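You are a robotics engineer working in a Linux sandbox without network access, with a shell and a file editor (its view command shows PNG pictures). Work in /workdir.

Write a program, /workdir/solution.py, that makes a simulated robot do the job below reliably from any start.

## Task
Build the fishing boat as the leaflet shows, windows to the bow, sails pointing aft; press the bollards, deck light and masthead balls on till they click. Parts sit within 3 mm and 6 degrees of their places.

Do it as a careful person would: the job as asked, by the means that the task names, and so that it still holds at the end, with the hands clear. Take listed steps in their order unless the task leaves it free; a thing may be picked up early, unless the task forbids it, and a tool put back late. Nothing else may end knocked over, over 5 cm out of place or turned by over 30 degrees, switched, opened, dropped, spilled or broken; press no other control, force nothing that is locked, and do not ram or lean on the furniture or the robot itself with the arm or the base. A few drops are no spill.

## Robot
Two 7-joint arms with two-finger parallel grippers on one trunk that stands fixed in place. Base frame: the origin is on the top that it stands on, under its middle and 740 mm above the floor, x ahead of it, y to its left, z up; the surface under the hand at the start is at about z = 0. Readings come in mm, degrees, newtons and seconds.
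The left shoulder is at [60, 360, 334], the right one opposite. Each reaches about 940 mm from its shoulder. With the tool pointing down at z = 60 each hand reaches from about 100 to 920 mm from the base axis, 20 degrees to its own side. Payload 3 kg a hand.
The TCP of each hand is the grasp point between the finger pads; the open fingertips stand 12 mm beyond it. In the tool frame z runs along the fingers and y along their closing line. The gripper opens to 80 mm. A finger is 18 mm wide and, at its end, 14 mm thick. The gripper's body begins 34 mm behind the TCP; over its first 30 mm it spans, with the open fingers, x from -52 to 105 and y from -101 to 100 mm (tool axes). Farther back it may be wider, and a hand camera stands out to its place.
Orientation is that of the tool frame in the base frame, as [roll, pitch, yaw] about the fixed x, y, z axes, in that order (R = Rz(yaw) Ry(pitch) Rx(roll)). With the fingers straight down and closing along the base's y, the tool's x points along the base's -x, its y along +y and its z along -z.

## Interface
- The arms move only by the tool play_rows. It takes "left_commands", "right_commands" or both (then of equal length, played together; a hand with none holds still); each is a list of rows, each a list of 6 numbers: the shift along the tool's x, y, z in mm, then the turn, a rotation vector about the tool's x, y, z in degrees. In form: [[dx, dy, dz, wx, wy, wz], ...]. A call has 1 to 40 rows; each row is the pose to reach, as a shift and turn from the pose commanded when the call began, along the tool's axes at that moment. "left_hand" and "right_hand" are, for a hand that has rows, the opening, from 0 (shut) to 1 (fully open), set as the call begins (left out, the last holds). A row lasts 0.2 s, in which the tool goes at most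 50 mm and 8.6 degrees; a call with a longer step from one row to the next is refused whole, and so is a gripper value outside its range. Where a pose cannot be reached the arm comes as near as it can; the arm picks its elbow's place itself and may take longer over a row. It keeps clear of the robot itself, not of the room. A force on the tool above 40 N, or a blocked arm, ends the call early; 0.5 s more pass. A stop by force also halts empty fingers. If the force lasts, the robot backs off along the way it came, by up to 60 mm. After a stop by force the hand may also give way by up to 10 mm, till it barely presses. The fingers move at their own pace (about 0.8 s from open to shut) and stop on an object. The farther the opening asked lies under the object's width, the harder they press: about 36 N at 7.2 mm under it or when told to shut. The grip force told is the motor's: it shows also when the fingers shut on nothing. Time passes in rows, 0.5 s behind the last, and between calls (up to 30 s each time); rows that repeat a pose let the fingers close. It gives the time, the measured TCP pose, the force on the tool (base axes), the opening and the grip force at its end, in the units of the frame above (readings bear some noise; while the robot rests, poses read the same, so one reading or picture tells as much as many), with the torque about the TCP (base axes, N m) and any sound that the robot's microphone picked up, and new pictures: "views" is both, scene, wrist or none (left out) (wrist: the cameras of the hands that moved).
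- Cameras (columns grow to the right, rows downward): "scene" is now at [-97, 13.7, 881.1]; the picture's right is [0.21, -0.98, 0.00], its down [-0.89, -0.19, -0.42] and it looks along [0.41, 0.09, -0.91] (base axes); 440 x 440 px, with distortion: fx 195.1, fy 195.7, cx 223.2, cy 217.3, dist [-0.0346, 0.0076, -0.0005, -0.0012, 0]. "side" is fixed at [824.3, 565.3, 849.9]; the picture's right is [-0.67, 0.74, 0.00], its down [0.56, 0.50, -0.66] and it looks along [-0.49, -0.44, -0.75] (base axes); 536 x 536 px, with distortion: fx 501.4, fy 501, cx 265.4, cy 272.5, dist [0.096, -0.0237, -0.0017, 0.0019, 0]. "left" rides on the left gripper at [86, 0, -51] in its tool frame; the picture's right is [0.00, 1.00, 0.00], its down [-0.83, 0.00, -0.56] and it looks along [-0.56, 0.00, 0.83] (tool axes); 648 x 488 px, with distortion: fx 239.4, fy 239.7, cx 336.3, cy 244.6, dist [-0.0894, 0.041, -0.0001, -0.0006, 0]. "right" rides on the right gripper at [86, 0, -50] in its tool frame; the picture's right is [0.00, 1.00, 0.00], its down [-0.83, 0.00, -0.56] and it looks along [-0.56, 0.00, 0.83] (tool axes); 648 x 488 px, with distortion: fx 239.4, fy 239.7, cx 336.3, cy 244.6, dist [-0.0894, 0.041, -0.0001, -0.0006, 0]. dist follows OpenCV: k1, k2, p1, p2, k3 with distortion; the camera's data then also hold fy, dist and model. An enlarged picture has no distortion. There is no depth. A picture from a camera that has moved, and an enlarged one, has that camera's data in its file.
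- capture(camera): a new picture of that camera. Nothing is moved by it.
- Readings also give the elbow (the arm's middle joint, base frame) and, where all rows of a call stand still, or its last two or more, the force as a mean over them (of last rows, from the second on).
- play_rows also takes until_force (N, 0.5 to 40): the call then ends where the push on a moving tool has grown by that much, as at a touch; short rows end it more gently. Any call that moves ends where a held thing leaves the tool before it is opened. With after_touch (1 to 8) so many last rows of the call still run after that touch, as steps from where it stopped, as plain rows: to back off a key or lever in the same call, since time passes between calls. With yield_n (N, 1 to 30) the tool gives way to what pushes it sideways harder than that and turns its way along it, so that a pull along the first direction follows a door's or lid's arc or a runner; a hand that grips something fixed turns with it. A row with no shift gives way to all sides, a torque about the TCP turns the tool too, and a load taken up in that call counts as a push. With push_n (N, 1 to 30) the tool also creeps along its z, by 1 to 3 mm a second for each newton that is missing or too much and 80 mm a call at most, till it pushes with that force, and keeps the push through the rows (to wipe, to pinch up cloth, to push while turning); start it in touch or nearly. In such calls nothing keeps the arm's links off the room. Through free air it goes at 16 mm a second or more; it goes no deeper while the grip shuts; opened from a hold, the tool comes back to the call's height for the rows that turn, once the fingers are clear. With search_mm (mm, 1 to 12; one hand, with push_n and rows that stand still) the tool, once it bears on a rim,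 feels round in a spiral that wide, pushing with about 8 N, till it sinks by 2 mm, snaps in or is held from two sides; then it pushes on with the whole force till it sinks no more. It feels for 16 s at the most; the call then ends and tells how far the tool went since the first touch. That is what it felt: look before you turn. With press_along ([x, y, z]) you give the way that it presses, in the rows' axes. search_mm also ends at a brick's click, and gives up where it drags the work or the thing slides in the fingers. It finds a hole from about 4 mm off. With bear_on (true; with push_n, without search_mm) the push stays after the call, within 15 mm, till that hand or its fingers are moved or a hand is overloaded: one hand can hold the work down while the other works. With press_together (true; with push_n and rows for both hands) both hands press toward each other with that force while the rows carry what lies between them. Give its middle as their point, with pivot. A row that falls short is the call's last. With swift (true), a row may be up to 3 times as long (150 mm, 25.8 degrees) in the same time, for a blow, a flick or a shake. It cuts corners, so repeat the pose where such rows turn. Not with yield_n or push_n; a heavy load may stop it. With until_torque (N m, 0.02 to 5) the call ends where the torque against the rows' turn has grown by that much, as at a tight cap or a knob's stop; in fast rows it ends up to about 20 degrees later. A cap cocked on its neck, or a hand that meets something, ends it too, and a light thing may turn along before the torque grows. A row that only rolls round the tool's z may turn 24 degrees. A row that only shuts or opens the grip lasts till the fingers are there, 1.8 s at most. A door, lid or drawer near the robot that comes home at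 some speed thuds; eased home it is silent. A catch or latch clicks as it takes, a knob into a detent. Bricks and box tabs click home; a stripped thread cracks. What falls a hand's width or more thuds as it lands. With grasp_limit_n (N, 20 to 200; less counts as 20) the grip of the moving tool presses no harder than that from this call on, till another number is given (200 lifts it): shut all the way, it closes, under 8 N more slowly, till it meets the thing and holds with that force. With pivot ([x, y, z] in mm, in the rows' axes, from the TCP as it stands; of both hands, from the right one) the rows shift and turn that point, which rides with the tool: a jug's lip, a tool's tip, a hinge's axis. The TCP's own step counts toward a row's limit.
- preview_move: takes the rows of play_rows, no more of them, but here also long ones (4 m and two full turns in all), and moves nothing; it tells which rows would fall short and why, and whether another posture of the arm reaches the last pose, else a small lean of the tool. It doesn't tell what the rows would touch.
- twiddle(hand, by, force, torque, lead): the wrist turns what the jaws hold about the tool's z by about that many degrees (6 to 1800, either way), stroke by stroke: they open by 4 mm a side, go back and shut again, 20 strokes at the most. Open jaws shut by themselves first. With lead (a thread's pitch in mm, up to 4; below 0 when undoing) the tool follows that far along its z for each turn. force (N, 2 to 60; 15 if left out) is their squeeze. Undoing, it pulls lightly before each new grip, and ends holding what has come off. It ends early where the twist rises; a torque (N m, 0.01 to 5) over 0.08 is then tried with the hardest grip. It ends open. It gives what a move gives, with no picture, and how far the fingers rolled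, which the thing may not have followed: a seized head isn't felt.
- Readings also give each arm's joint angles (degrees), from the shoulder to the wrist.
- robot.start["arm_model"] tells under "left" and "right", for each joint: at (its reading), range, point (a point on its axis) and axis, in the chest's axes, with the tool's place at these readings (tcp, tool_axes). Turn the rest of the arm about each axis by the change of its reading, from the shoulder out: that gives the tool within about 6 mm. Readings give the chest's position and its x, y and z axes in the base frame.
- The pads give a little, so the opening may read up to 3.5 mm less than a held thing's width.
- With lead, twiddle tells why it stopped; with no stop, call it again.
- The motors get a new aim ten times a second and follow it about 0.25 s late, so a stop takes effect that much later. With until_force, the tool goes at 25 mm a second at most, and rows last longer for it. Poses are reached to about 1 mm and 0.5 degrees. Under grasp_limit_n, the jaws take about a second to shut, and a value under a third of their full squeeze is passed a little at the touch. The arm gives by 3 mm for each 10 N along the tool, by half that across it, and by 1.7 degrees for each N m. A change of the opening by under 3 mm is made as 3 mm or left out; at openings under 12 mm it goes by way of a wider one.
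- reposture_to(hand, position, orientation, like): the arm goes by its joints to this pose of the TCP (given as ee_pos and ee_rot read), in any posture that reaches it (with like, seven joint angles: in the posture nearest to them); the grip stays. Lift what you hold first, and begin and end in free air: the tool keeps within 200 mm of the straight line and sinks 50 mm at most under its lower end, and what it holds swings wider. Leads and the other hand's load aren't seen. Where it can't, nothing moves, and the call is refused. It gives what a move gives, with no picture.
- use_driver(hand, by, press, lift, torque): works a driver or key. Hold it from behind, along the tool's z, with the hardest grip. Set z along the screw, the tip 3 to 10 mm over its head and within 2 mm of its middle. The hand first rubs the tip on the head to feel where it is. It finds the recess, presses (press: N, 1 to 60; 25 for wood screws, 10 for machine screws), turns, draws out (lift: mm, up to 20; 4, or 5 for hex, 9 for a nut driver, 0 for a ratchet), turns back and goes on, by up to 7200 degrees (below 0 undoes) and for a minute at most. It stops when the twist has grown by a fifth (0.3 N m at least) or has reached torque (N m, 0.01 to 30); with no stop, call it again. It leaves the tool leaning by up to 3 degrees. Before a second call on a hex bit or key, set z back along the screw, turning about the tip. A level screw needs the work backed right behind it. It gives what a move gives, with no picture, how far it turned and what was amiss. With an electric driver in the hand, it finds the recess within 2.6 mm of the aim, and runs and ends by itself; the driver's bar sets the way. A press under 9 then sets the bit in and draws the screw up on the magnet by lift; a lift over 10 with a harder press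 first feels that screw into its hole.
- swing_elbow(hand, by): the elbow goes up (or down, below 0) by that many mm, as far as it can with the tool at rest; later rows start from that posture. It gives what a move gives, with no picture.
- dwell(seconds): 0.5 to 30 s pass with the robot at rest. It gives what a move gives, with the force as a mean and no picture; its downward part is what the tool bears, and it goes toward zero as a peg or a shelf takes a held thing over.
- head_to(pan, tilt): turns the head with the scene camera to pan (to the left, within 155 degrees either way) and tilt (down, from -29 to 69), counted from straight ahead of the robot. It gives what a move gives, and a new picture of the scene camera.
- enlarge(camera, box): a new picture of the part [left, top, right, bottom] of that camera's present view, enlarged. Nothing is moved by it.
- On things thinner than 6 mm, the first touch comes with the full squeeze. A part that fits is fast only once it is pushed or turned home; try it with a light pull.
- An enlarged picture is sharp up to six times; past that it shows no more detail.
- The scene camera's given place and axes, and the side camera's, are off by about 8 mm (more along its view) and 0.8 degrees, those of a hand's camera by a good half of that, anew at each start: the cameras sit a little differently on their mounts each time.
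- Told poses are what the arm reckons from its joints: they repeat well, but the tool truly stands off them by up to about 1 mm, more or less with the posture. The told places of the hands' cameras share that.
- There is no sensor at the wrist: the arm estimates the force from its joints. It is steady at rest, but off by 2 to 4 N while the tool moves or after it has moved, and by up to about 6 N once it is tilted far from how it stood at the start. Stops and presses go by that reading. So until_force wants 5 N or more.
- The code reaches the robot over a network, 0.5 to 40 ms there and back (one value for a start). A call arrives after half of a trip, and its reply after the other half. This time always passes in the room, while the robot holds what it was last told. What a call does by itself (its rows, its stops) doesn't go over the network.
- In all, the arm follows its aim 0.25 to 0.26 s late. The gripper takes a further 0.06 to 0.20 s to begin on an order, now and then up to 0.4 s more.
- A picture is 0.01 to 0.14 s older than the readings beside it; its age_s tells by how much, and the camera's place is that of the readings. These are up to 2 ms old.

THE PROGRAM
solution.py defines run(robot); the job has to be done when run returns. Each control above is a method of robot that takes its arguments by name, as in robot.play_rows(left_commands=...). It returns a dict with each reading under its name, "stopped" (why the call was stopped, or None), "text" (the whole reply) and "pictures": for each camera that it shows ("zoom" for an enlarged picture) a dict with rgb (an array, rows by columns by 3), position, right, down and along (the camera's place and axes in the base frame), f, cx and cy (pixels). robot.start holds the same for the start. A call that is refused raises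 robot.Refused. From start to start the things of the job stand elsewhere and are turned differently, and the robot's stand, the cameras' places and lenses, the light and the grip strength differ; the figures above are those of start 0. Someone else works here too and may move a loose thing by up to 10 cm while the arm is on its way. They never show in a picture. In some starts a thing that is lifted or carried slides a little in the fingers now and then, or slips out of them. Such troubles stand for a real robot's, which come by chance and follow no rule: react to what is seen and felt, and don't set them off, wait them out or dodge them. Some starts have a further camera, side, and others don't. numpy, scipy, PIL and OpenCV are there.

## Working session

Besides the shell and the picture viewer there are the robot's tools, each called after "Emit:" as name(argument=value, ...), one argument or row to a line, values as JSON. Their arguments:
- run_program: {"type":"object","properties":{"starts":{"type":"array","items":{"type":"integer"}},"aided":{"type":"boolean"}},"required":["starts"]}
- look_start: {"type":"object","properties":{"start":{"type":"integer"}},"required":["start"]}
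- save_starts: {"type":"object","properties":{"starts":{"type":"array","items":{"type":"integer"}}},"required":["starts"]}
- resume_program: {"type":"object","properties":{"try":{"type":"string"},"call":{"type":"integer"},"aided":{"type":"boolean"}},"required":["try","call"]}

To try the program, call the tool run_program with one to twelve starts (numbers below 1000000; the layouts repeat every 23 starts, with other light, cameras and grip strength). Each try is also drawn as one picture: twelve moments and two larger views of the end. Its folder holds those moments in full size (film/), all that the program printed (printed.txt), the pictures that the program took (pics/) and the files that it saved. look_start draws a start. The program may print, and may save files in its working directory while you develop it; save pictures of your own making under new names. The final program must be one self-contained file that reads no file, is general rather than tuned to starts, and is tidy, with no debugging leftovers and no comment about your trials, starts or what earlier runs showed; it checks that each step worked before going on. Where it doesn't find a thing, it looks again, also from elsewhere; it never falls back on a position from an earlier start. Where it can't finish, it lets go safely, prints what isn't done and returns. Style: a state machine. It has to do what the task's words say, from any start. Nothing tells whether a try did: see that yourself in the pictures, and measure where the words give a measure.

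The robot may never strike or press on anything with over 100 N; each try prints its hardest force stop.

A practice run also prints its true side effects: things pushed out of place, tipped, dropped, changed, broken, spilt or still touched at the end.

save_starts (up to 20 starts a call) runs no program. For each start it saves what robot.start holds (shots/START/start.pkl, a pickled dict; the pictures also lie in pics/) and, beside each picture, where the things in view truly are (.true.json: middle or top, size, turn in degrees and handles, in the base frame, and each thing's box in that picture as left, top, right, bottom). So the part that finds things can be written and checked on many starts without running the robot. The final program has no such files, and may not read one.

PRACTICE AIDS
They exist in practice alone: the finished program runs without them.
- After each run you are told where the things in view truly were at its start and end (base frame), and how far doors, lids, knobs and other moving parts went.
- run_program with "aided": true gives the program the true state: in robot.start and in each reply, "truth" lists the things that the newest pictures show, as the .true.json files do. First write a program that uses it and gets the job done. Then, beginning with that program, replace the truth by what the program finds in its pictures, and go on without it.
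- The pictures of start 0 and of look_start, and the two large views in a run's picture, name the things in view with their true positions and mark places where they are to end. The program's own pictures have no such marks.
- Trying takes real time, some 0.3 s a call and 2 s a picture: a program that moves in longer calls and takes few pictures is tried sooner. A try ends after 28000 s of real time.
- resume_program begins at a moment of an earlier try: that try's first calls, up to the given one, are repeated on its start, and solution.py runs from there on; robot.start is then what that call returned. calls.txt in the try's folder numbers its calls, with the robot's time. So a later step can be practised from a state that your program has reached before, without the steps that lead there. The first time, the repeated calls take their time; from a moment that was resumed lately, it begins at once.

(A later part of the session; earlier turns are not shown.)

```bash
mkdir -p /workdir/src; cd /workdir/src; cat > a_geometry.py <<'E'
# ---------------------------------------------------------------- geometry

UP = np.array([0.0, 0.0, 1.0])


def frame(xyz=(0, 0, 0), yaw=0.0, rotation=None):
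    """A 4x4 pose from a position and a yaw in degrees, or a rotation matrix."""
    pose = np.eye(4)
    c, s = math.cos(math.radians(yaw)), math.sin(math.radians(yaw))
    pose[:3, :3] = [[c, -s, 0], [s, c, 0], [0, 0, 1]] if rotation is None else rotation
    pose[:3, 3] = xyz
    return pose


def spin(degrees):
    """The rotation matrix of a rotation vector."""
    return Rotation.from_rotvec(degrees, degrees=True).as_matrix()


def spin_of(rotation):
    """The rotation vector of a rotation matrix or pose."""
    return Rotation.from_matrix(rotation[:3, :3]).as_rotvec(degrees=True)


def nudge(six):
    """The pose made of a shift and a rotation vector."""
    return frame(six[:3], rotation=spin(six[3:6]))


def shifted(pose, by):
    """The pose moved along the base axes."""
    return frame(by) @ pose


def inverse(pose):
    return frame(-pose[:3, 3] @ pose[:3, :3], rotation=pose[:3, :3].T)


def carry(pose, points):
    """Points taken from a pose's own axes into its parent's."""
    return np.asarray(points, float) @ pose[:3, :3].T + pose[:3, 3]


def unit(vectors):
    vectors = np.asarray(vectors, float)
    return vectors / np.maximum(np.linalg.norm(vectors, axis=-1, keepdims=True), 1e-9)


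def wrap(degrees, period=360.0):
    return (degrees + period / 2) % period - period / 2


def yaw_of(pose):
    return math.degrees(math.atan2(pose[1, 0], pose[0, 0]))


def lean_of(pose):
    """The angle between a pose's z axis and the vertical."""
    return math.degrees(math.acos(np.clip(pose[2, 2], -1, 1)))


def gap(a, b):
    """The distance between the origins of two poses."""
    return float(np.linalg.norm(a[:3, 3] - b[:3, 3]))


def grid(*axes):
    return np.stack(np.meshgrid(*axes, indexing="ij"), -1).reshape(-1, len(axes))


def span(reach, step):
    """Values from -reach to reach that include zero."""
    count = int(math.ceil(reach / step - 1e-9))
    return np.arange(-count, count + 1) * float(step)


def circle(radius, z, x=0.0, y=0.0, count=32):
    angle = np.arange(count) * 2 * math.pi / count
    return np.c_[x + radius * np.cos(angle), y + radius * np.sin(angle), np.full(count, float(z))]


def rectangle(length, width, z, x=0.0, y=0.0):
    return np.array([[x + a * length / 2, y + b * width / 2, z] for a, b in ((1, 1), (-1, 1), (-1, -1), (1, -1))])


def lathe(profile, x=0.0, y=0.0):
    """A convex solid of revolution, as a stack of rings, from (radius, z) pairs."""
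    return np.array([circle(radius, z, x, y) for radius, z in profile])


def block(length, width, bottom, top, x=0.0, y=0.0):
    return np.array([rectangle(length, width, bottom, x, y), rectangle(length, width, top, x, y)])


class Shape:
    """Convex solids (stacks of rings) and closed lines drawn on them, with the edges that a camera may see."""

    def __init__(self, solids, marks=(), step=1.5, plain=()):
        self.planes, self.bounds = [], []
        edges = []
        for rings in solids:
            edges.append(self._add_solid(rings))
        for rings in plain:
            self._add_solid(rings)
        for line in marks:
            nothing = np.zeros_like(line)
            edges.append((line, np.roll(line, -1, 0), nothing, nothing))
        start, end, face_a, face_b = (np.concatenate(column) for column in zip(*edges))
        count = self.samples(np.linalg.norm(end - start, axis=1), step)
        edge = np.repeat(np.arange(len(start)), count)
        along = np.concatenate([(np.arange(n) + 0.5) / n for n in count])
        self.points = start[edge] + along[:, None] * (end - start)[edge]
        self.tangents = unit(end - start)[edge]
        self.face_a, self.face_b = face_a[edge], face_b[edge]
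        self.crease = np.sum(self.face_a * self.face_b, 1) < math.cos(math.radians(40))

    @staticmethod
    def samples(lengths, step):
        return np.maximum(1, np.round(lengths / step)).astype(int)

    def _add_solid(self, rings):
        ahead = np.roll(rings, -1, 1)
        middle = rings.mean((0, 1))
        sides = unit(np.cross(ahead[1:] - rings[:-1], rings[1:] - ahead[:-1]))
        sides *= np.sign(np.sum(sides * (rings[1:] - middle), -1, keepdims=True))
        cap = unit(np.cross(rings[0] - rings[0].mean(0), ahead[0] - rings[0].mean(0)).sum(0))
        cap = np.tile(cap * np.sign(cap @ (rings[-1, 0] - rings[0, 0])), (1, rings.shape[1], 1))
        normals = np.concatenate([sides.reshape(-1, 3), -cap[0, :1], cap[0, :1]])
        corners = rings.reshape(-1, 3)
        self.planes.append((normals, (corners @ normals.T).max(0)))
        self.bounds.append((middle, np.linalg.norm(corners - middle, axis=1).max()))
        faces = np.concatenate([-cap, sides, cap])
        pairs = ((rings, rings[:-1]), (ahead, rings[1:]), (faces[:-1], np.roll(sides, 1, 1)), (faces[1:], sides))
        return [np.concatenate([a.reshape(-1, 3), b.reshape(-1, 3)]) for a, b in pairs]

    def outline(self, eye):
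        """Indices of the edge points that are a rim or a crease from this eye (in the shape's axes)."""
        rays = eye - self.points
        a, b = np.sum(rays * self.face_a, 1), np.sum(rays * self.face_b, 1)
        return np.flatnonzero((a * b < 0) | (self.crease & (a >= 0) & (b >= 0)))

    def hides(self, eye, points, margin=-0.15):
        """Which points lie behind or inside the shape, grown by the margin."""
        hidden = np.zeros(len(points), bool)
        rays = eye - points
        directions = unit(rays)
        for (normals, offsets), (middle, radius) in zip(self.planes, self.bounds):
            miss = np.linalg.norm(np.cross(middle - points, directions), axis=1)
            near = np.flatnonzero((miss < radius + abs(margin)) & ~hidden)
            if len(near):
                rate = rays[near] @ normals.T
                rate[np.abs(rate) < 1e-9] = 1e-9
                reach = (offsets + margin - points[near] @ normals.T) / rate
                enters = np.where(rate < 0, reach, 0).max(1).clip(0)
                hidden[near] = enters < np.where(rate > 0, reach, 1).min(1)
        return hidden

E
cat > b_vision.py <<'E'
# ---------------------------------------------------------------- fitting shapes to pictures


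class View:
    """One picture with its camera. `told` is the camera's pose as reported, `pose` as calibrated."""

    def __init__(self, picture, correction=np.eye(4)):
        self.rgb = np.ascontiguousarray(picture["rgb"])
        self.size = np.array(self.rgb.shape[1::-1])
        axes = np.array([picture["right"], picture["down"], picture["along"]], float).T
        self.told = frame(picture["position"], rotation=Rotation.from_matrix(axes).as_matrix())
        self.pose = self.told @ correction
        self.focal = np.array([picture["f"], picture.get("fy", picture["f"])], float)
        self.centre = np.array([picture["cx"], picture["cy"]], float) - 0.5
        self.dist = np.array(picture.get("dist", np.zeros(5)), float)
        self.screens = []
        self._tensors = {}

    def pixels(self, points):
        """Pixels of points given in the camera's axes."""
        flat = points[..., :2] / np.maximum(points[..., 2:], 1e-3)
        if self.dist.any():
            r2 = np.minimum(np.sum(flat ** 2, -1, keepdims=True), 4.0)
            flat = flat * (1 + self.dist[0] * r2 + self.dist[1] * r2 ** 2 + self.dist[4] * r2 ** 3)
        return flat * self.focal + self.centre

    def project(self, points):
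        """Pixels of points given in the base frame."""
        return self.pixels(carry(inverse(self.pose), points))

    def within(self, pixels, border=0):
        return np.all((pixels >= border) & (pixels <= self.size - 1 - border), -1)

    def colours(self, points):
        """The picture's colours at those of the base-frame points that it shows."""
        pixels = self.project(points)
        pixels = pixels[self.within(pixels)].round().astype(int)
        return self.rgb[pixels[:, 1], pixels[:, 0]].astype(float)

    def contrast(self, pixels, normals, blur):
        """How sharply the colour changes across the given lines, less how much it changes along them."""
        if blur not in self._tensors:
            tones = cv2.GaussianBlur(np.log(self.rgb.astype(np.float32) + 40), (0, 0), blur)
            gx, gy = (cv2.Sobel(tones, cv2.CV_32F, *d, scale=blur / 8) for d in ((1, 0), (0, 1)))
            self._tensors[blur] = np.dstack([(gx * gx).sum(2), (gx * gy).sum(2), (gy * gy).sum(2)])
        t = cv2.remap(self._tensors[blur], pixels.astype(np.float32), None, cv2.INTER_LINEAR)
        nx, ny = normals[:, :1], normals[:, 1:]
        across = t[..., 0] * nx * nx + 2 * t[..., 1] * nx * ny + t[..., 2] * ny * ny
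        return np.sqrt(np.maximum(across - 2 * (t[..., 0] + t[..., 2] - across), 0))


class Sight:
    """The visible edge points of a shape in one view. `relative` is the shape's pose in the camera's axes."""

    def __init__(self, view, shape, relative, limit=700):
        eye = inverse(relative)[:3, 3]
        chosen = shape.outline(eye)
        seen = carry(relative, shape.points[chosen])
        chosen = chosen[(seen[:, 2] > 20) & view.within(view.pixels(seen), 4)]
        chosen = chosen[~shape.hides(eye, shape.points[chosen])]
        for other, pose in view.screens:
            into = inverse(pose) @ view.pose
            chosen = chosen[~other.hides(into[:3, 3], carry(into @ relative, shape.points[chosen]), 0.4)]
        self.view = view
        self.chosen = chosen[::1 + len(chosen) // limit]
        self.points = shape.points[self.chosen]
        self.pixels = self.at(relative)
        along = unit(view.pixels(carry(relative, self.points + 0.1 * shape.tangents[self.chosen])) - self.pixels)
        self.normals = along[:, ::-1] * [1, -1]

    def at(self, relative):
        return self.view.pixels(carry(relative, self.points))

    def edges(self, width):
        """For each point: how far along its normal the best edge lies, and how clear that edge is (0 to 1)."""
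        offsets = span(width + 1, 0.5)
        probes = self.pixels[:, None] + offsets[:, None] * self.normals[:, None]
        strength = self.view.contrast(probes, self.normals, 1.0)
        left, mid, right = strength[:, :-2], strength[:, 1:-1], strength[:, 2:]
        clear = mid ** 2 / (mid ** 2 + FAINT_EDGE ** 2) * ((mid > left) & (mid >= right))
        best = np.argmax(clear * np.sqrt(np.sqrt(mid)) * np.exp(-(offsets[1:-1] / width) ** 2), 1)
        left, mid, right, clear = (a[np.arange(len(best)), best] for a in (left, mid, right, clear))
        between = np.clip(0.25 * (left - right) / np.minimum(left - 2 * mid + right, -1e-9), -0.5, 0.5)
        return offsets[1:-1][best] + between, clear


FAINT_EDGE = 0.02


def search(view, shape, poses, shifts, blur=2.0):
    """The pose, out of `poses` each moved by each of `shifts`, whose edges match the picture best."""
    best, best_score = poses[0], -1.0
    to_camera = inverse(view.pose)
    moves = shifts @ to_camera[:3, :3].T
    for pose in poses:
        sight = Sight(view, shape, to_camera @ pose, 250)
        if len(sight.points) < 10:
            continue
        probes = view.pixels(carry(to_camera @ pose, sight.points)[:, None] + moves)
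        strength = view.contrast(probes, sight.normals, blur)
        scores = (strength / (strength + 3 * FAINT_EDGE)).sum(0) / (len(sight.points) + 10)
        if scores.max() > best_score:
            best, best_score = shifted(pose, shifts[scores.argmax()]), scores.max()
    return best, best_score


def fit(pairs, relatives, spread, widths=(8, 5, 3, 2, 2), start=None):
    """Adjusts parameters until shapes lie on the pictures' edges.

    pairs: (view, shape); relatives(x): each shape's pose in its camera's axes; spread: how far from zero each
    parameter is expected. Returns the parameters and the share of edge points that were found in place.
    """
    spread = np.asarray(spread, float)
    x = np.zeros(len(spread)) if start is None else np.array(start, float)
    share = 0.0
    for width in widths:
        sights = [Sight(view, shape, relative) for (view, shape), relative in zip(pairs, relatives(x))]
        used = [k for k, sight in enumerate(sights) if len(sight.points)]
        if sum(len(sight.points) for sight in sights) < 12:
            return x, 0.0
        offset, clear = (np.concatenate(c) for c in zip(*(sights[k].edges(width) for k in used)))

        def moved(y):
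            poses = relatives(y)
            return np.concatenate([np.sum((sights[k].at(poses[k]) - sights[k].pixels) * sights[k].normals, 1)
                                   for k in used])

        slope = np.stack([moved(x + step) / 0.01 for step in 0.01 * np.eye(len(x))], 1)
        change = np.zeros(len(x))
        for _ in range(5):
            miss = offset - slope @ change
            weight = 0.05 * clear / (1 + (miss / (0.4 * width)) ** 2) ** 2
            change = np.linalg.solve((slope.T * weight) @ slope + np.diag(spread ** -2),
                                     (slope.T * weight) @ offset - x / spread ** 2)
        x = x + change
        share = float(np.mean((np.abs(offset - slope @ change) < 1.3) * clear))
    return x, share


def refine(views, shape, pose, spread, widths=(8, 5, 3, 2, 2), about=(0, 0, 0)):
    """Fits a shape's pose to the views; spread: shift along, and turn about, the base axes at `about`."""
    pivot = frame(carry(pose, about))

    def moved(x):
        return pivot @ nudge(x) @ inverse(pivot) @ pose

    x, share = fit([(view, shape) for view in views],
                   lambda y: [inverse(view.pose) @ moved(y) for view in views],
                   np.maximum(spread, 1e-3), widths)
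    return moved(x), share

E
cat > head.py <<'E'
import itertools
import math

import cv2
import numpy as np
from scipy import ndimage
from scipy.spatial.transform import Rotation

E
cd ../dev; cat > geo.py <<'E'
import sys; sys.path.insert(0,'/workdir')
from off import load, CAL0
from mont import mont
for f in ['head','a_geometry','b_vision']: exec(open(f'/workdir/src/{f}.py').read())
def V(name,cal=CAL0): return View(load(name),nudge(cal))
def draw(view,items,scale=1):
    im=cv2.resize(view.rgb[:,:,::-1],None,fx=scale,fy=scale,interpolation=cv2.INTER_CUBIC).copy()
    for shape,pose in items:
        s=Sight(view,shape,inverse(view.pose)@pose,3000)
        if not len(s.points): continue
        off,cl=s.edges(2)
        for p,o,c in zip(s.pixels,off,cl):
            cv2.circle(im,tuple(np.round(((p+.5)*scale-.5)*8).astype(int)),8,(0,255,0) if abs(o)<1.3 and c>.4 else (255,0,255),-1,cv2.LINE_AA,3)
    return im
def learn(views,build,par,free,pose,pspread,widths=(10,8,6,4,3,2,2,2),each=0.1,sig=2.0):
    """fit named dimensions and the pose; each view may shift a little"""
    par=dict(par); n=len(free); x=np.zeros(n+6+3*len(views))
    spread=np.r_[np.full(n,sig),np.maximum(pspread,1e-3),np.full(3*len(views),each)]
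    orig=Shape.samples
    def mk(x): return build({**par,**{k:par[k]+v for k,v in zip(free,x)}})
    def rel(x,k): return inverse(views[k].pose)@frame(x[n+6+3*k:n+9+3*k])@pose@nudge(x[n:n+6])
    for w in widths:
        cnt=[]
        Shape.samples=staticmethod(lambda l,s:(cnt.append(orig(l,s)),cnt[0])[1])
        sh=mk(x); S=[Sight(v,sh,rel(x,k),3000) for k,v in enumerate(views)]
        U=[k for k,s in enumerate(S) if len(s.points)]
        off,cl=(np.concatenate(c) for c in zip(*(S[k].edges(w) for k in U)))
        J=[]
        for i in range(len(x)):
            y=x.copy(); y[i]+=.01; s2=mk(y) if i<n else sh
            J.append(np.concatenate([np.sum((views[k].pixels(carry(rel(y,k),s2.points[S[k].chosen]))-S[k].pixels)*S[k].normals,1) for k in U])/.01)
        J=np.array(J).T; ch=np.zeros(len(x))
        for _ in range(6):
            m=off-J@ch; wt=.2*cl/(1+(m/(.4*w))**2)**2
            A=(J.T*wt)@J+np.diag(spread**-2.); ch=np.linalg.solve(A,(J.T*wt)@off-x/spread**2)
        x+=ch; Shape.samples=staticmethod(orig)
    sd=np.sqrt(np.diag(np.linalg.inv(A)))
    P=pose@nudge(x[n:n+6])
    print(' '.join(f'{k}={par[k]+v:.2f}({s:.2f})' for k,v,s in zip(free,x,sd)),'| pose',np.round(P[:3,3],2),np.round(spin_of(P),2),'share %.2f'%np.mean((abs(off-J@ch)<1.3)*cl))
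    return mk(x),[frame(x[n+6+3*k:n+9+3*k])@P for k in range(len(views))]
E
cat > g_hull.py <<'E'
from geo import *
R='/workdir/runs/005_start0/hull_'
views=[V(R+f'{k}_{j}') for k in range(4) for j in range(4)]
par=dict(deck=60,fx=102.3,fr=11,fz=84,fh=6.5,fh2=5.5,ax=-136,az=96.5,wx=140.3,wr=4,wz=79,rx=-90,rr=4,rz=119,sx=-43,sw=8,sz=126,tr=3,tz=135,bx=-165,by=26,br=3,bz=70,ch=1,
  hx=31,hl=80,hw=54,hz=69,il=35,iw=46,ix=18.5,chz=1)
def peg(r,z0,z1,x,y,c,cz): return lathe([(r,z0),(r,z1-cz),(r-c,z1)],x,y)
def build(p):
    g=lambda *k:[p[i] for i in k]; d=p['deck']
    solids=[lathe([(p['fr'],d),(p['fr'],p['fz'])],p['fx']),lathe([(p['fr'],d),(p['fr'],p['az'])],p['ax']),
      peg(p['wr'],d,p['wz'],p['wx'],0,p['ch'],p['chz']),peg(p['rr'],d,p['rz'],p['rx'],0,p['ch'],p['chz']),block(p['sw'],p['sw'],d,p['sz'],p['sx']),peg(p['tr'],p['sz'],p['tz'],p['sx'],0,p['ch'],p['chz']),
      peg(p['br'],d,p['bz'],p['bx'],p['by'],p['ch'],p['chz']),peg(p['br'],d,p['bz'],p['bx'],-p['by'],p['ch'],p['chz']),block(p['hl'],p['hw'],d,p['hz'],p['hx'])]
    marks=[circle(p['fh'],p['fz'],p['fx']),circle(p['fh'],p['az'],p['ax']),rectangle(p['il'],p['iw'],p['hz'],p['hx']+p['ix']),rectangle(p['il'],p['iw'],p['hz'],p['hx']-p['ix'])]
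    return Shape(solids,marks,1.0)
free=[k for k in par if k not in('fh2','sx')]
sh,P=learn(views,build,par,free,frame([285,40,0],-90),[1,1,0,.1,.1,1],widths=(6,5,4,3,3,2,2,2),sig=1)
mont([draw(views[k],[(sh,P[k])]) for k in (0,1,2,3,9,14)],'/workdir/v/a.png',3)
E
time python3 g_hull.py
```

```text
deck=61.88(0.08) fx=102.60(0.06) fr=10.54(0.02) fz=84.91(0.10) fh=5.34(0.04) ax=-135.59(0.06) az=96.86(0.13) wx=140.64(0.08) wr=3.99(0.04) wz=79.73(0.18) rx=-90.03(0.05) rr=4.01(0.02) rz=119.73(0.11) sw=8.05(0.05) sz=125.74(0.22) tr=2.88(0.05) tz=136.17(0.14) bx=-164.61(0.08) by=26.03(0.05) br=3.06(0.04) bz=70.69(0.15) ch=0.88(0.04) hx=31.58(0.05) hl=79.63(0.05) hw=53.95(0.05) hz=69.39(0.06) il=34.41(0.04) iw=46.47(0.05) ix=19.02(0.02) chz=1.14(0.13) | pose [284.7   40.46   0.  ] [ 1.000e-02  3.000e-02 -8.997e+01] share 0.86
real	0m2.956s
user	0m3.883s
sys	0m0.147s
```

View /workdir/v/a.png

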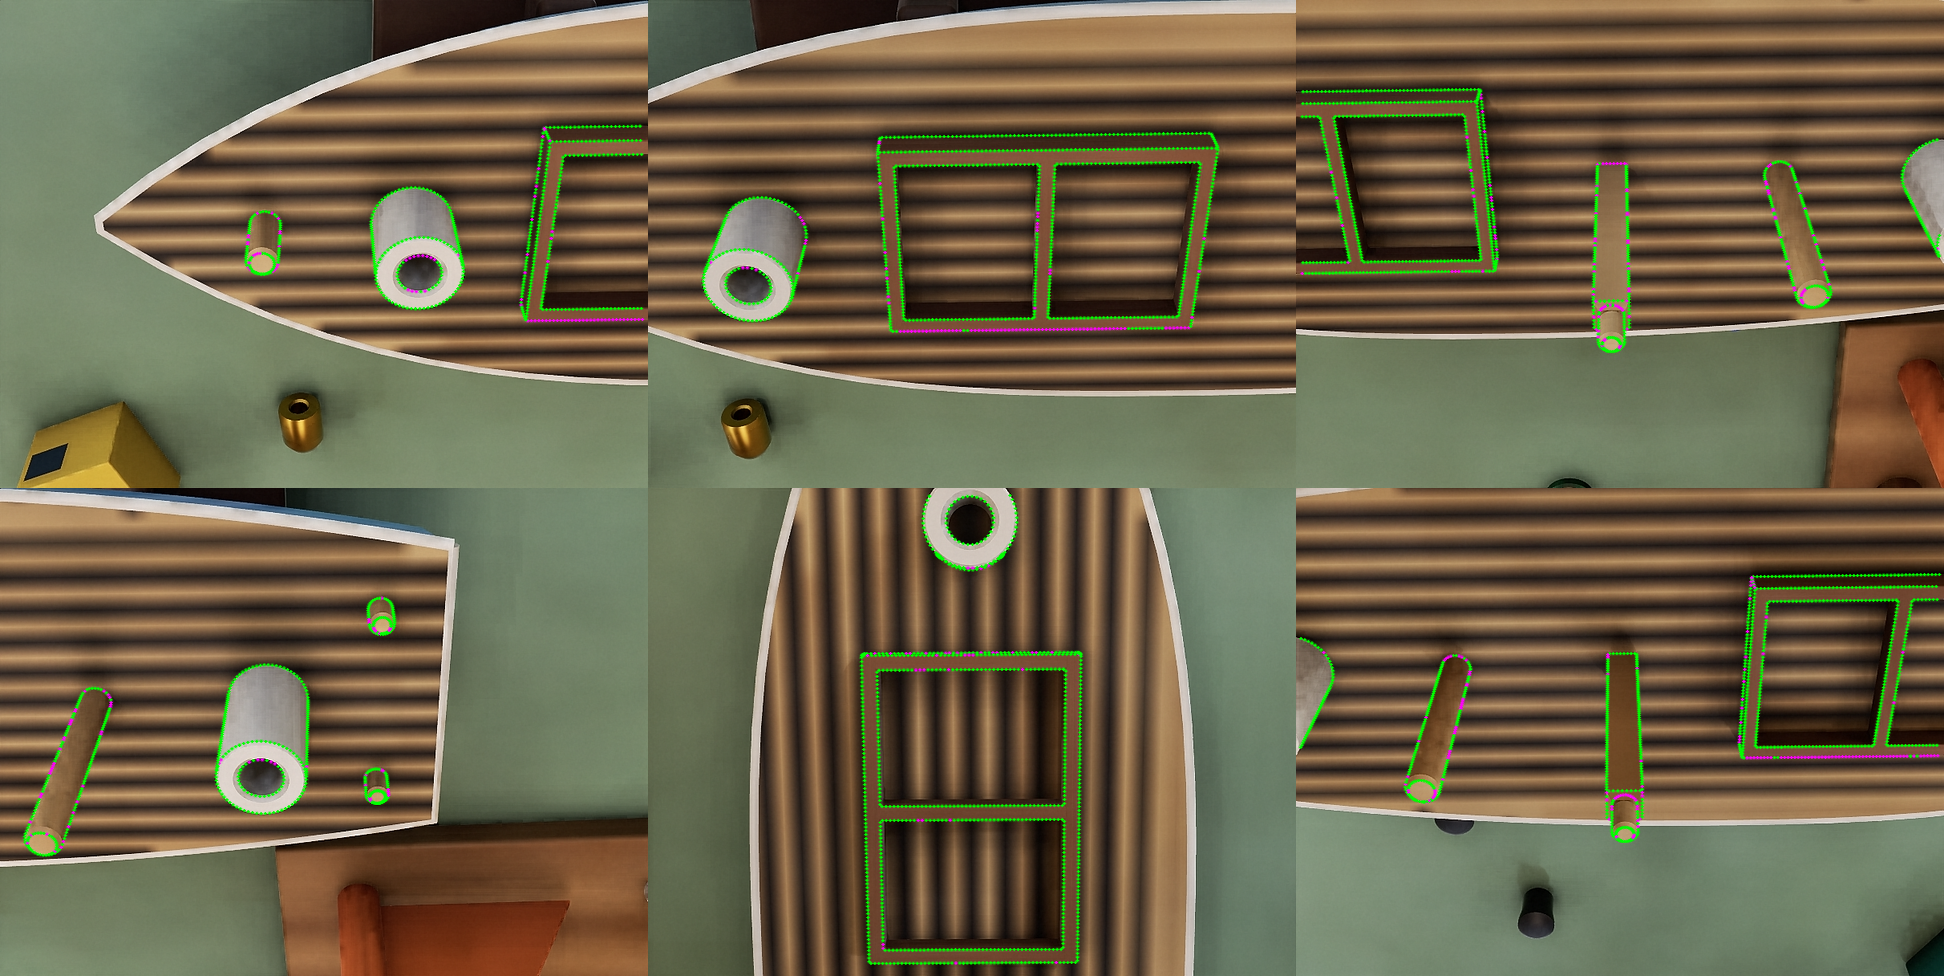

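```bash
cd /workdir/dev; cat > g_out.py <<'E'
from geo import *
R='/workdir/runs/005_start0/hull_'
views=[V(R+f'{k}_{j}') for k in range(4) for j in range(4)]
P=frame([284.7,40.46,0],-89.97)
for x in [-170,-160,-140,-120,-100,-80,-60,-40,-20,0,20,40,60,80,100,120,140,160,170,176,180]:
    ws=[];wo=[]
    for v in views:
        for sgn in (1,-1):
            y=np.arange(0.5,66,.05); pts=carry(P,np.c_[np.full(len(y),x),sgn*y,np.full(len(y),62)])
            px=v.project(pts)
            col=cv2.remap(v.rgb.astype(np.float32),px[None].astype(np.float32),None,cv2.INTER_LINEAR)[0]
            wh=(col[:,2]>0.8*col[:,0])&(col[:,2]>140)&(col[:,0]>=col[:,1])&(y>(12 if abs(abs(x)-120)<30 else 0))
            if wh.sum()>15 and v.within(px[wh],8).all() and y[wh].max()-y[wh].min()<6: ws.append(y[wh].min()); wo.append(y[wh].max())
    print(x,len(ws),np.round(np.percentile(ws,[20,50,80]),2),np.round(np.percentile(wo,[0,20,50,80]),2))
for s in (1,-1):
  for v in views:
    x=s*np.arange(172,190,.05); px=v.project(carry(P,np.c_[x,np.full(len(x),0 if s>0 else 35),np.full(len(x),62)]))
    if not v.within(px).all(): continue
    col=cv2.remap(v.rgb.astype(np.float32),px[None].astype(np.float32),None,cv2.INTER_LINEAR)[0]
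    wh=(col[:,2]>0.8*col[:,0])&(col[:,2]>140)&(col[:,0]>=col[:,1])
    if wh.any(): print(x[wh][[0,-1]].round(2))
E
python3 g_out.py
cat > g_parts.py <<'E'
from geo import *
R='/workdir/runs/006_start0/'
out=[]
def do(names,build,par,free,pose,ps=[1,1,.3,.05,.05,2],show=(0,1),srch=3,**k):
    views=[V(R+n) for n in names]
    pose,sc=search(views[0],build(par),[pose],grid(span(srch,.3),span(srch,.3),[0]))
    print(names[0],end=': ')
    sh,P=learn(views,build,par,free,pose,ps,**k)
    out.extend(draw(views[i],[(sh,P[i])]) for i in show)
N=lambda n,*k:[f'{n}_{i}' for i in k]
def sidewin(l,h,x,y,z): return np.array([[x+a*l/2,y,z+b*h/2] for a,b in ((1,1),(-1,1),(-1,-1),(1,-1))])
def frontwin(l,h,x,y,z): return np.array([[x,y+a*l/2,z+b*h/2] for a,b in ((1,1),(-1,1),(-1,-1),(1,-1))])
par=dict(l=40,w=46,h=32,ho=9,hx=0,sl=16,sx=9,wz=21,wh=12,fl=12,fy=13.5)
do(N('wheelhouse',0,1,2),lambda p:Shape([block(p['l'],p['w'],0,p['h'])],[rectangle(p['ho'],p['ho'],p['h'],p['hx'])]+[sidewin(p['sl'],p['wh'],p['sx'],s*p['w']/2,p['wz']) for s in(1,-1)]+[frontwin(p['fl'],p['wh'],p['l']/2,s*p['fy'],p['wz']) for s in(1,0,-1)],1),par,list(par),frame([432,-172,0],-67),show=(0,2),widths=(16,12,10,8,6,4,3,2,2))
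par=dict(l=46,w=58,h=6,ho=9,hx=0,px=0,py=19,pr=2.5,pz=15)
do(N('cabin_roof',0,1,2),lambda p:Shape([block(p['l'],p['w'],0,p['h'])]+[lathe([(p['pr'],p['h']),(p['pr'],p['pz']-.8),(p['pr']-.7,p['pz'])],p['px'],s*p['py']) for s in (1,-1)],[rectangle(p['ho'],p['ho'],p['h'],p['hx'])],1),par,list(par),frame([278,-305,0],-59))
par=dict(r=12,h=46,r2=12.4,b0=28,b1=38,ho=4.5)
do(N('smokestack',0,1,2),lambda p:Shape([lathe([(p['r'],0),(p['r'],p['h'])]),lathe([(p['r2'],p['b0']),(p['r2'],p['b1'])])],[circle(p['ho'],p['h'])],1),par,list(par),frame([400,-322,0]),widths=(16,12,10,8,6,4,3,2,2))
par=dict(r=8,z1=14,r2=5,z2=18.5,r3=1.5,h=20,ho=3.5)
do(N('deck_light',1,0,2),lambda p:Shape([lathe([(p['r'],0),(p['r'],p['z1']),(p['r2'],p['z2']),(p['r3'],p['h'])])],[circle(p['ho'],0)],1),par,['r','z1','r2','z2','h','ho'],frame([410,-94,8],-17+0)@frame(rotation=spin([0,90,0]))@frame([0,0,-10]) if 0 else frame([410,-94,8],5)@frame(rotation=spin([0,90,0]))@frame([0,0,-10]),ps=[1,1,1,10,1,0],widths=(20,16,12,10,8,6,4,3,2,2))
par=dict(l=32,w=44,h=24,t=2)
do(N('orange_fish_load',1,0,2),lambda p:Shape([block(p['l'],p['w'],0,p['h'])],[rectangle(p['l']-2*p['t'],p['w']-2*p['t'],p['h'])],1),par,list(par),frame([537,-183,0],130))
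par=dict(r=11,h=22,t=3,r2=10,ho=4.5)
do(N('winch_drum',0,1,2),lambda p:Shape([lathe([(p['r'],0),(p['r'],p['t'])]),lathe([(p['r'],p['h']-p['t']),(p['r'],p['h'])]),lathe([(p['r2'],p['t']),(p['r2'],p['h']-p['t'])])],[circle(p['ho'],p['h'])],1),par,list(par),frame([486,61,0]),show=(0,))
par=dict(l=90,w=54,h=26,ho=9,hx=23.5,hx2=-23.5)
do(N('deckhouse',0,1,2),lambda p:Shape([block(p['l'],p['w'],0,p['h'])],[rectangle(p['ho'],p['ho'],p['h'],p['hx']),rectangle(p['ho'],p['ho'],p['h'],p['hx2'])],1),par,list(par),frame([132,-169,0],-37),show=(0,))
mont(out,'/workdir/v/a.png',4,.75)
E
python3 g_parts.py
```

```text
-170 8 [42.96 43.23 43.36] [44.6  44.75 45.15 45.53]
-160 7 [44.85 44.85 45.03] [46.25 46.88 47.   47.56]
-140 5 [47.95 48.05 48.16] [50.05 50.13 50.35 50.54]
-120 12 [50.23 50.55 50.65] [51.65 52.2  52.53 53.04]
-100 13 [52.34 52.65 52.75] [54.05 54.37 54.6  54.9 ]
-80 8 [54.   54.28 54.35] [55.6  55.9  56.25 56.52]
-60 8 [55.23 55.43 55.6 ] [56.65 57.16 57.5  57.7 ]
-40 6 [56.   56.1  56.35] [57.6  58.15 58.15 58.55]
-20 8 [56.2  56.45 56.63] [57.85 58.15 58.5  58.77]
0 12 [56.36 56.5  56.64] [57.8  58.36 58.55 58.8 ]
20 10 [55.95 56.18 56.31] [57.4  57.96 58.2  58.33]
40 12 [54.87 55.23 55.35] [56.4  56.73 57.35 57.56]
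60 14 [53.12 53.35 53.64] [54.65 55.16 55.53 56.14]
80 15 [50.15 50.3  50.51] [51.5  52.   52.4  52.95]
100 9 [45.35 45.5  45.67] [47.55 47.69 48.35 48.61]
120 11 [38.55 38.75 38.85] [40.15 40.8  41.3  41.8 ]
140 8 [29.43 29.83 29.93] [31.25 31.75 32.43 32.97]
160 8 [17.6  18.08 18.1 ] [19.6  20.04 20.88 21.38]
170 8 [10.84 11.23 11.34] [13.   13.44 14.23 14.46]
176 8 [6.26 6.68 6.78] [8.1  8.73 9.53 9.96]
180 8 [3.16 3.6  3.71] [5.   5.56 6.38 6.77]
[182.4 184.3]
[183.1 185.4]
[182.6 184.3]
[-180.9  -182.65]
[-180.75 -182.15]
[-180.9 -182.3]
[-180.6  -182.25]
wheelhouse_0: l=40.12(0.04) w=46.12(0.05) h=31.20(0.10) ho=8.90(0.07) hx=-0.01(0.05) sl=15.56(0.14) sx=8.98(0.06) wz=19.88(0.11) wh=13.23(0.15) fl=13.61(0.20) fy=13.59(0.14) | pose [ 4.3199e+02 -1.7215e+02 -1.5000e-01] [ 3.000e-02  1.000e-02 -6.685e+01] share 0.76
cabin_roof_0: l=45.85(0.09) w=57.95(0.09) h=8.00(0.33) ho=8.94(0.11) hx=0.10(0.08) px=0.02(0.04) py=20.54(0.04) pr=2.52(0.02) pz=15.10(0.34) | pose [ 2.7798e+02 -3.0483e+02 -2.9000e-01] [-0.000e+00 -1.000e-02 -5.913e+01] share 0.91
smokestack_0: r=12.53(0.03) h=44.96(0.16) r2=12.75(0.04) b0=27.46(0.20) b1=37.58(0.20) ho=4.31(0.05) | pose [ 3.9979e+02 -3.2172e+02  1.4000e-01] [ 0.   -0.01 -1.96] share 0.85
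deck_light_1: r=7.81(0.05) z1=15.27(0.26) r2=5.24(0.27) z2=19.15(0.26) h=20.41(0.11) ho=4.07(0.08) | pose [399.92 -95.12   7.5 ] [-3.6  88.96  3.67] share 0.71
orange_fish_load_1: l=31.75(0.05) w=43.89(0.06) h=23.40(0.10) t=1.72(0.03) | pose [ 5.3665e+02 -1.8304e+02  1.1000e-01] [1.000e-02 1.000e-02 1.298e+02] share 0.70
winch_drum_0: r=11.05(0.03) h=22.03(0.10) t=3.02(0.08) r2=10.57(0.06) ho=5.16(0.05) | pose [4.8548e+02 6.1050e+01 2.0000e-02] [ 0.    0.   -1.12] share 0.83
deckhouse_0: l=90.27(0.20) w=54.17(0.12) h=24.95(0.51) ho=9.28(0.11) hx=23.60(0.12) hx2=-23.65(0.12) | pose [ 1.3161e+02 -1.6942e+02 -1.1000e-01] [-1.000e-02 -1.000e-02 -3.707e+01] share 0.91
```

View /workdir/v/a.png

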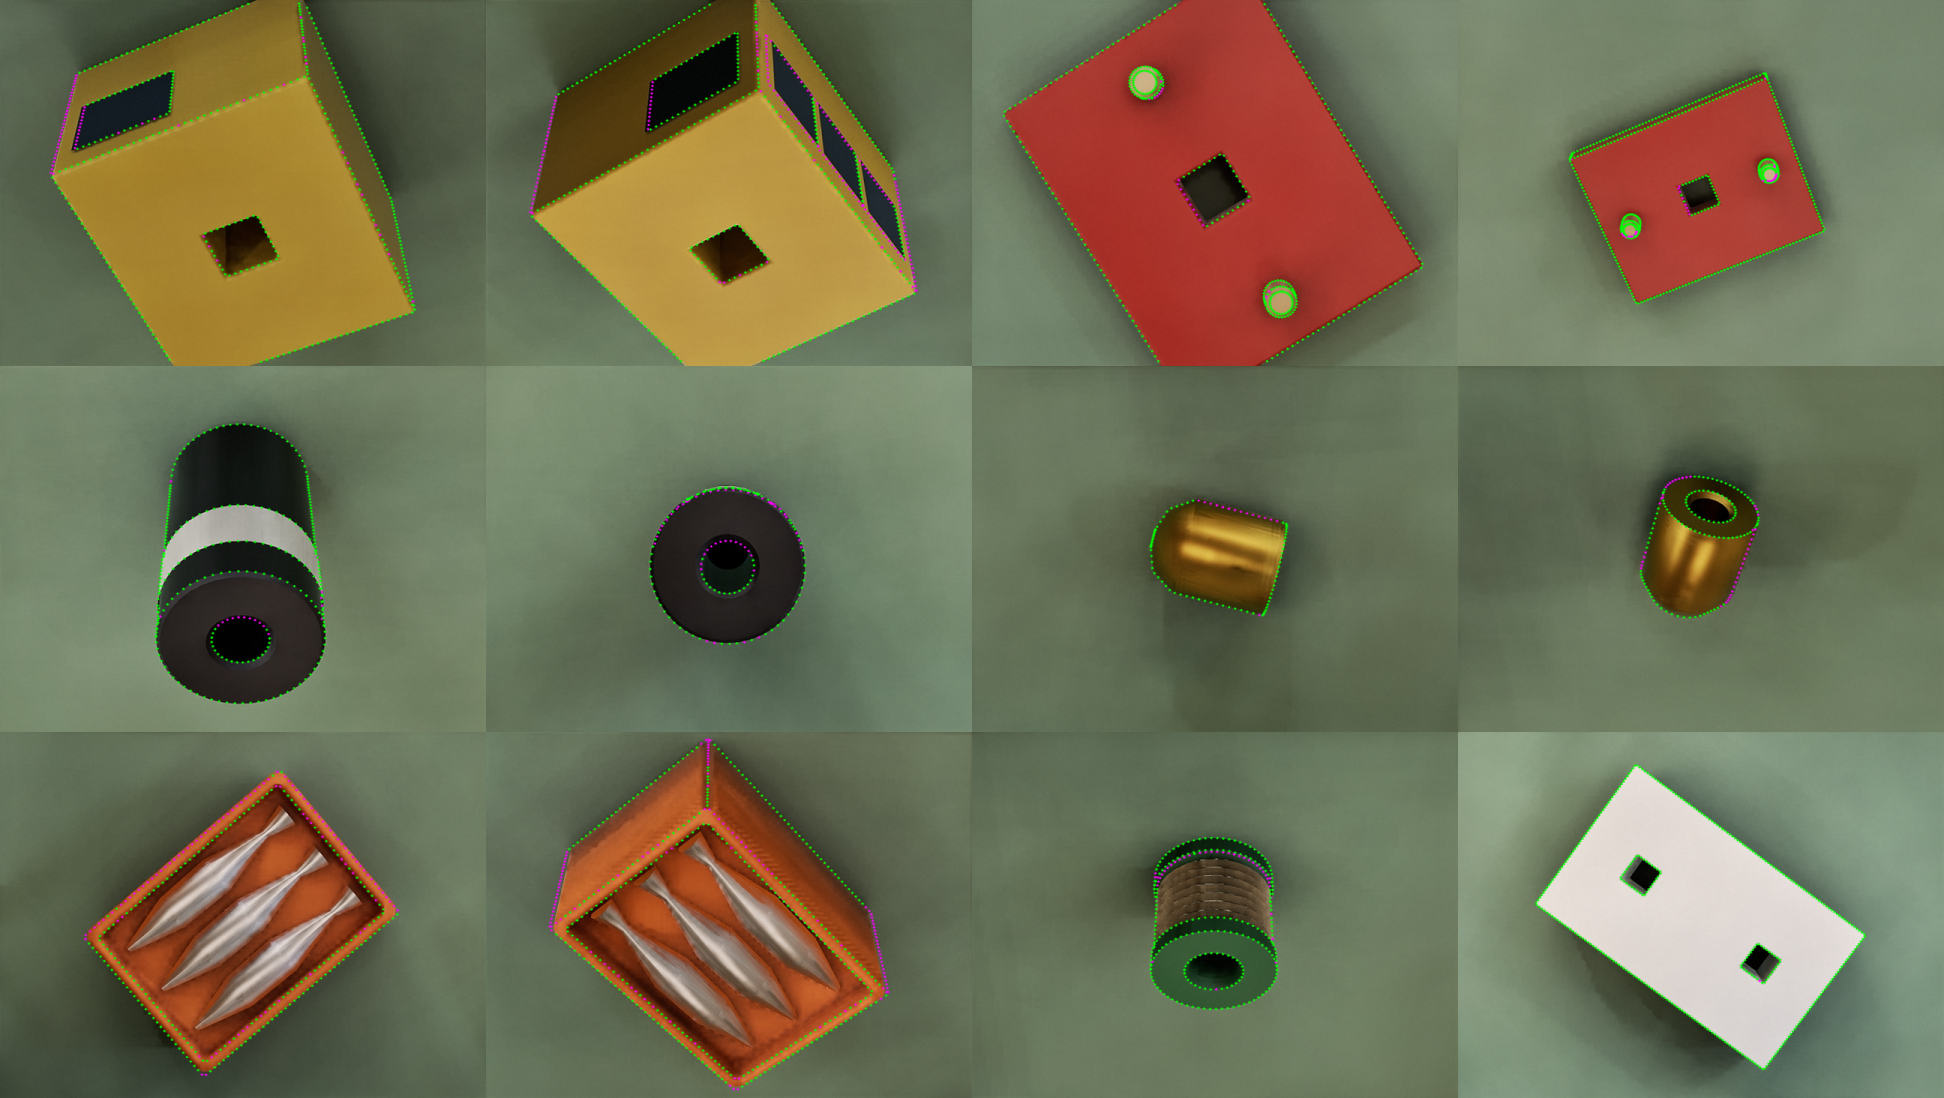

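```bash
cd /workdir/dev; cat > t_table.py <<'E'
from geo import *
import pickle
out=[]
X,Y=np.meshgrid(np.arange(1000,-350,-5),np.arange(950,-950,-5),indexing='ij')
for s in range(23):
    d=pickle.load(open(f'/workdir/shots/{s}/start.pkl','rb'))
    v=View(d['pictures']['scene'])
    px=v.project(np.stack([X,Y,0*X],-1).reshape(-1,3)).reshape(*X.shape,2)
    im=cv2.remap(v.rgb[:,:,::-1],px.astype(np.float32),None,cv2.INTER_LINEAR)
    for y in (-600,0,600): cv2.line(im,((950-y)//5,0),((950-y)//5,999),(0,0,255),1)
    for x in (0,600): cv2.line(im,(0,(1000-x)//5),(999,(1000-x)//5),(0,0,255),1)
    cv2.putText(im,str(s),(5,260),0,.8,(0,0,0),2)
    out.append(im)
mont(out,'/workdir/v/a.png',5)
E
python3 t_table.py
```

```text
(no output)
```

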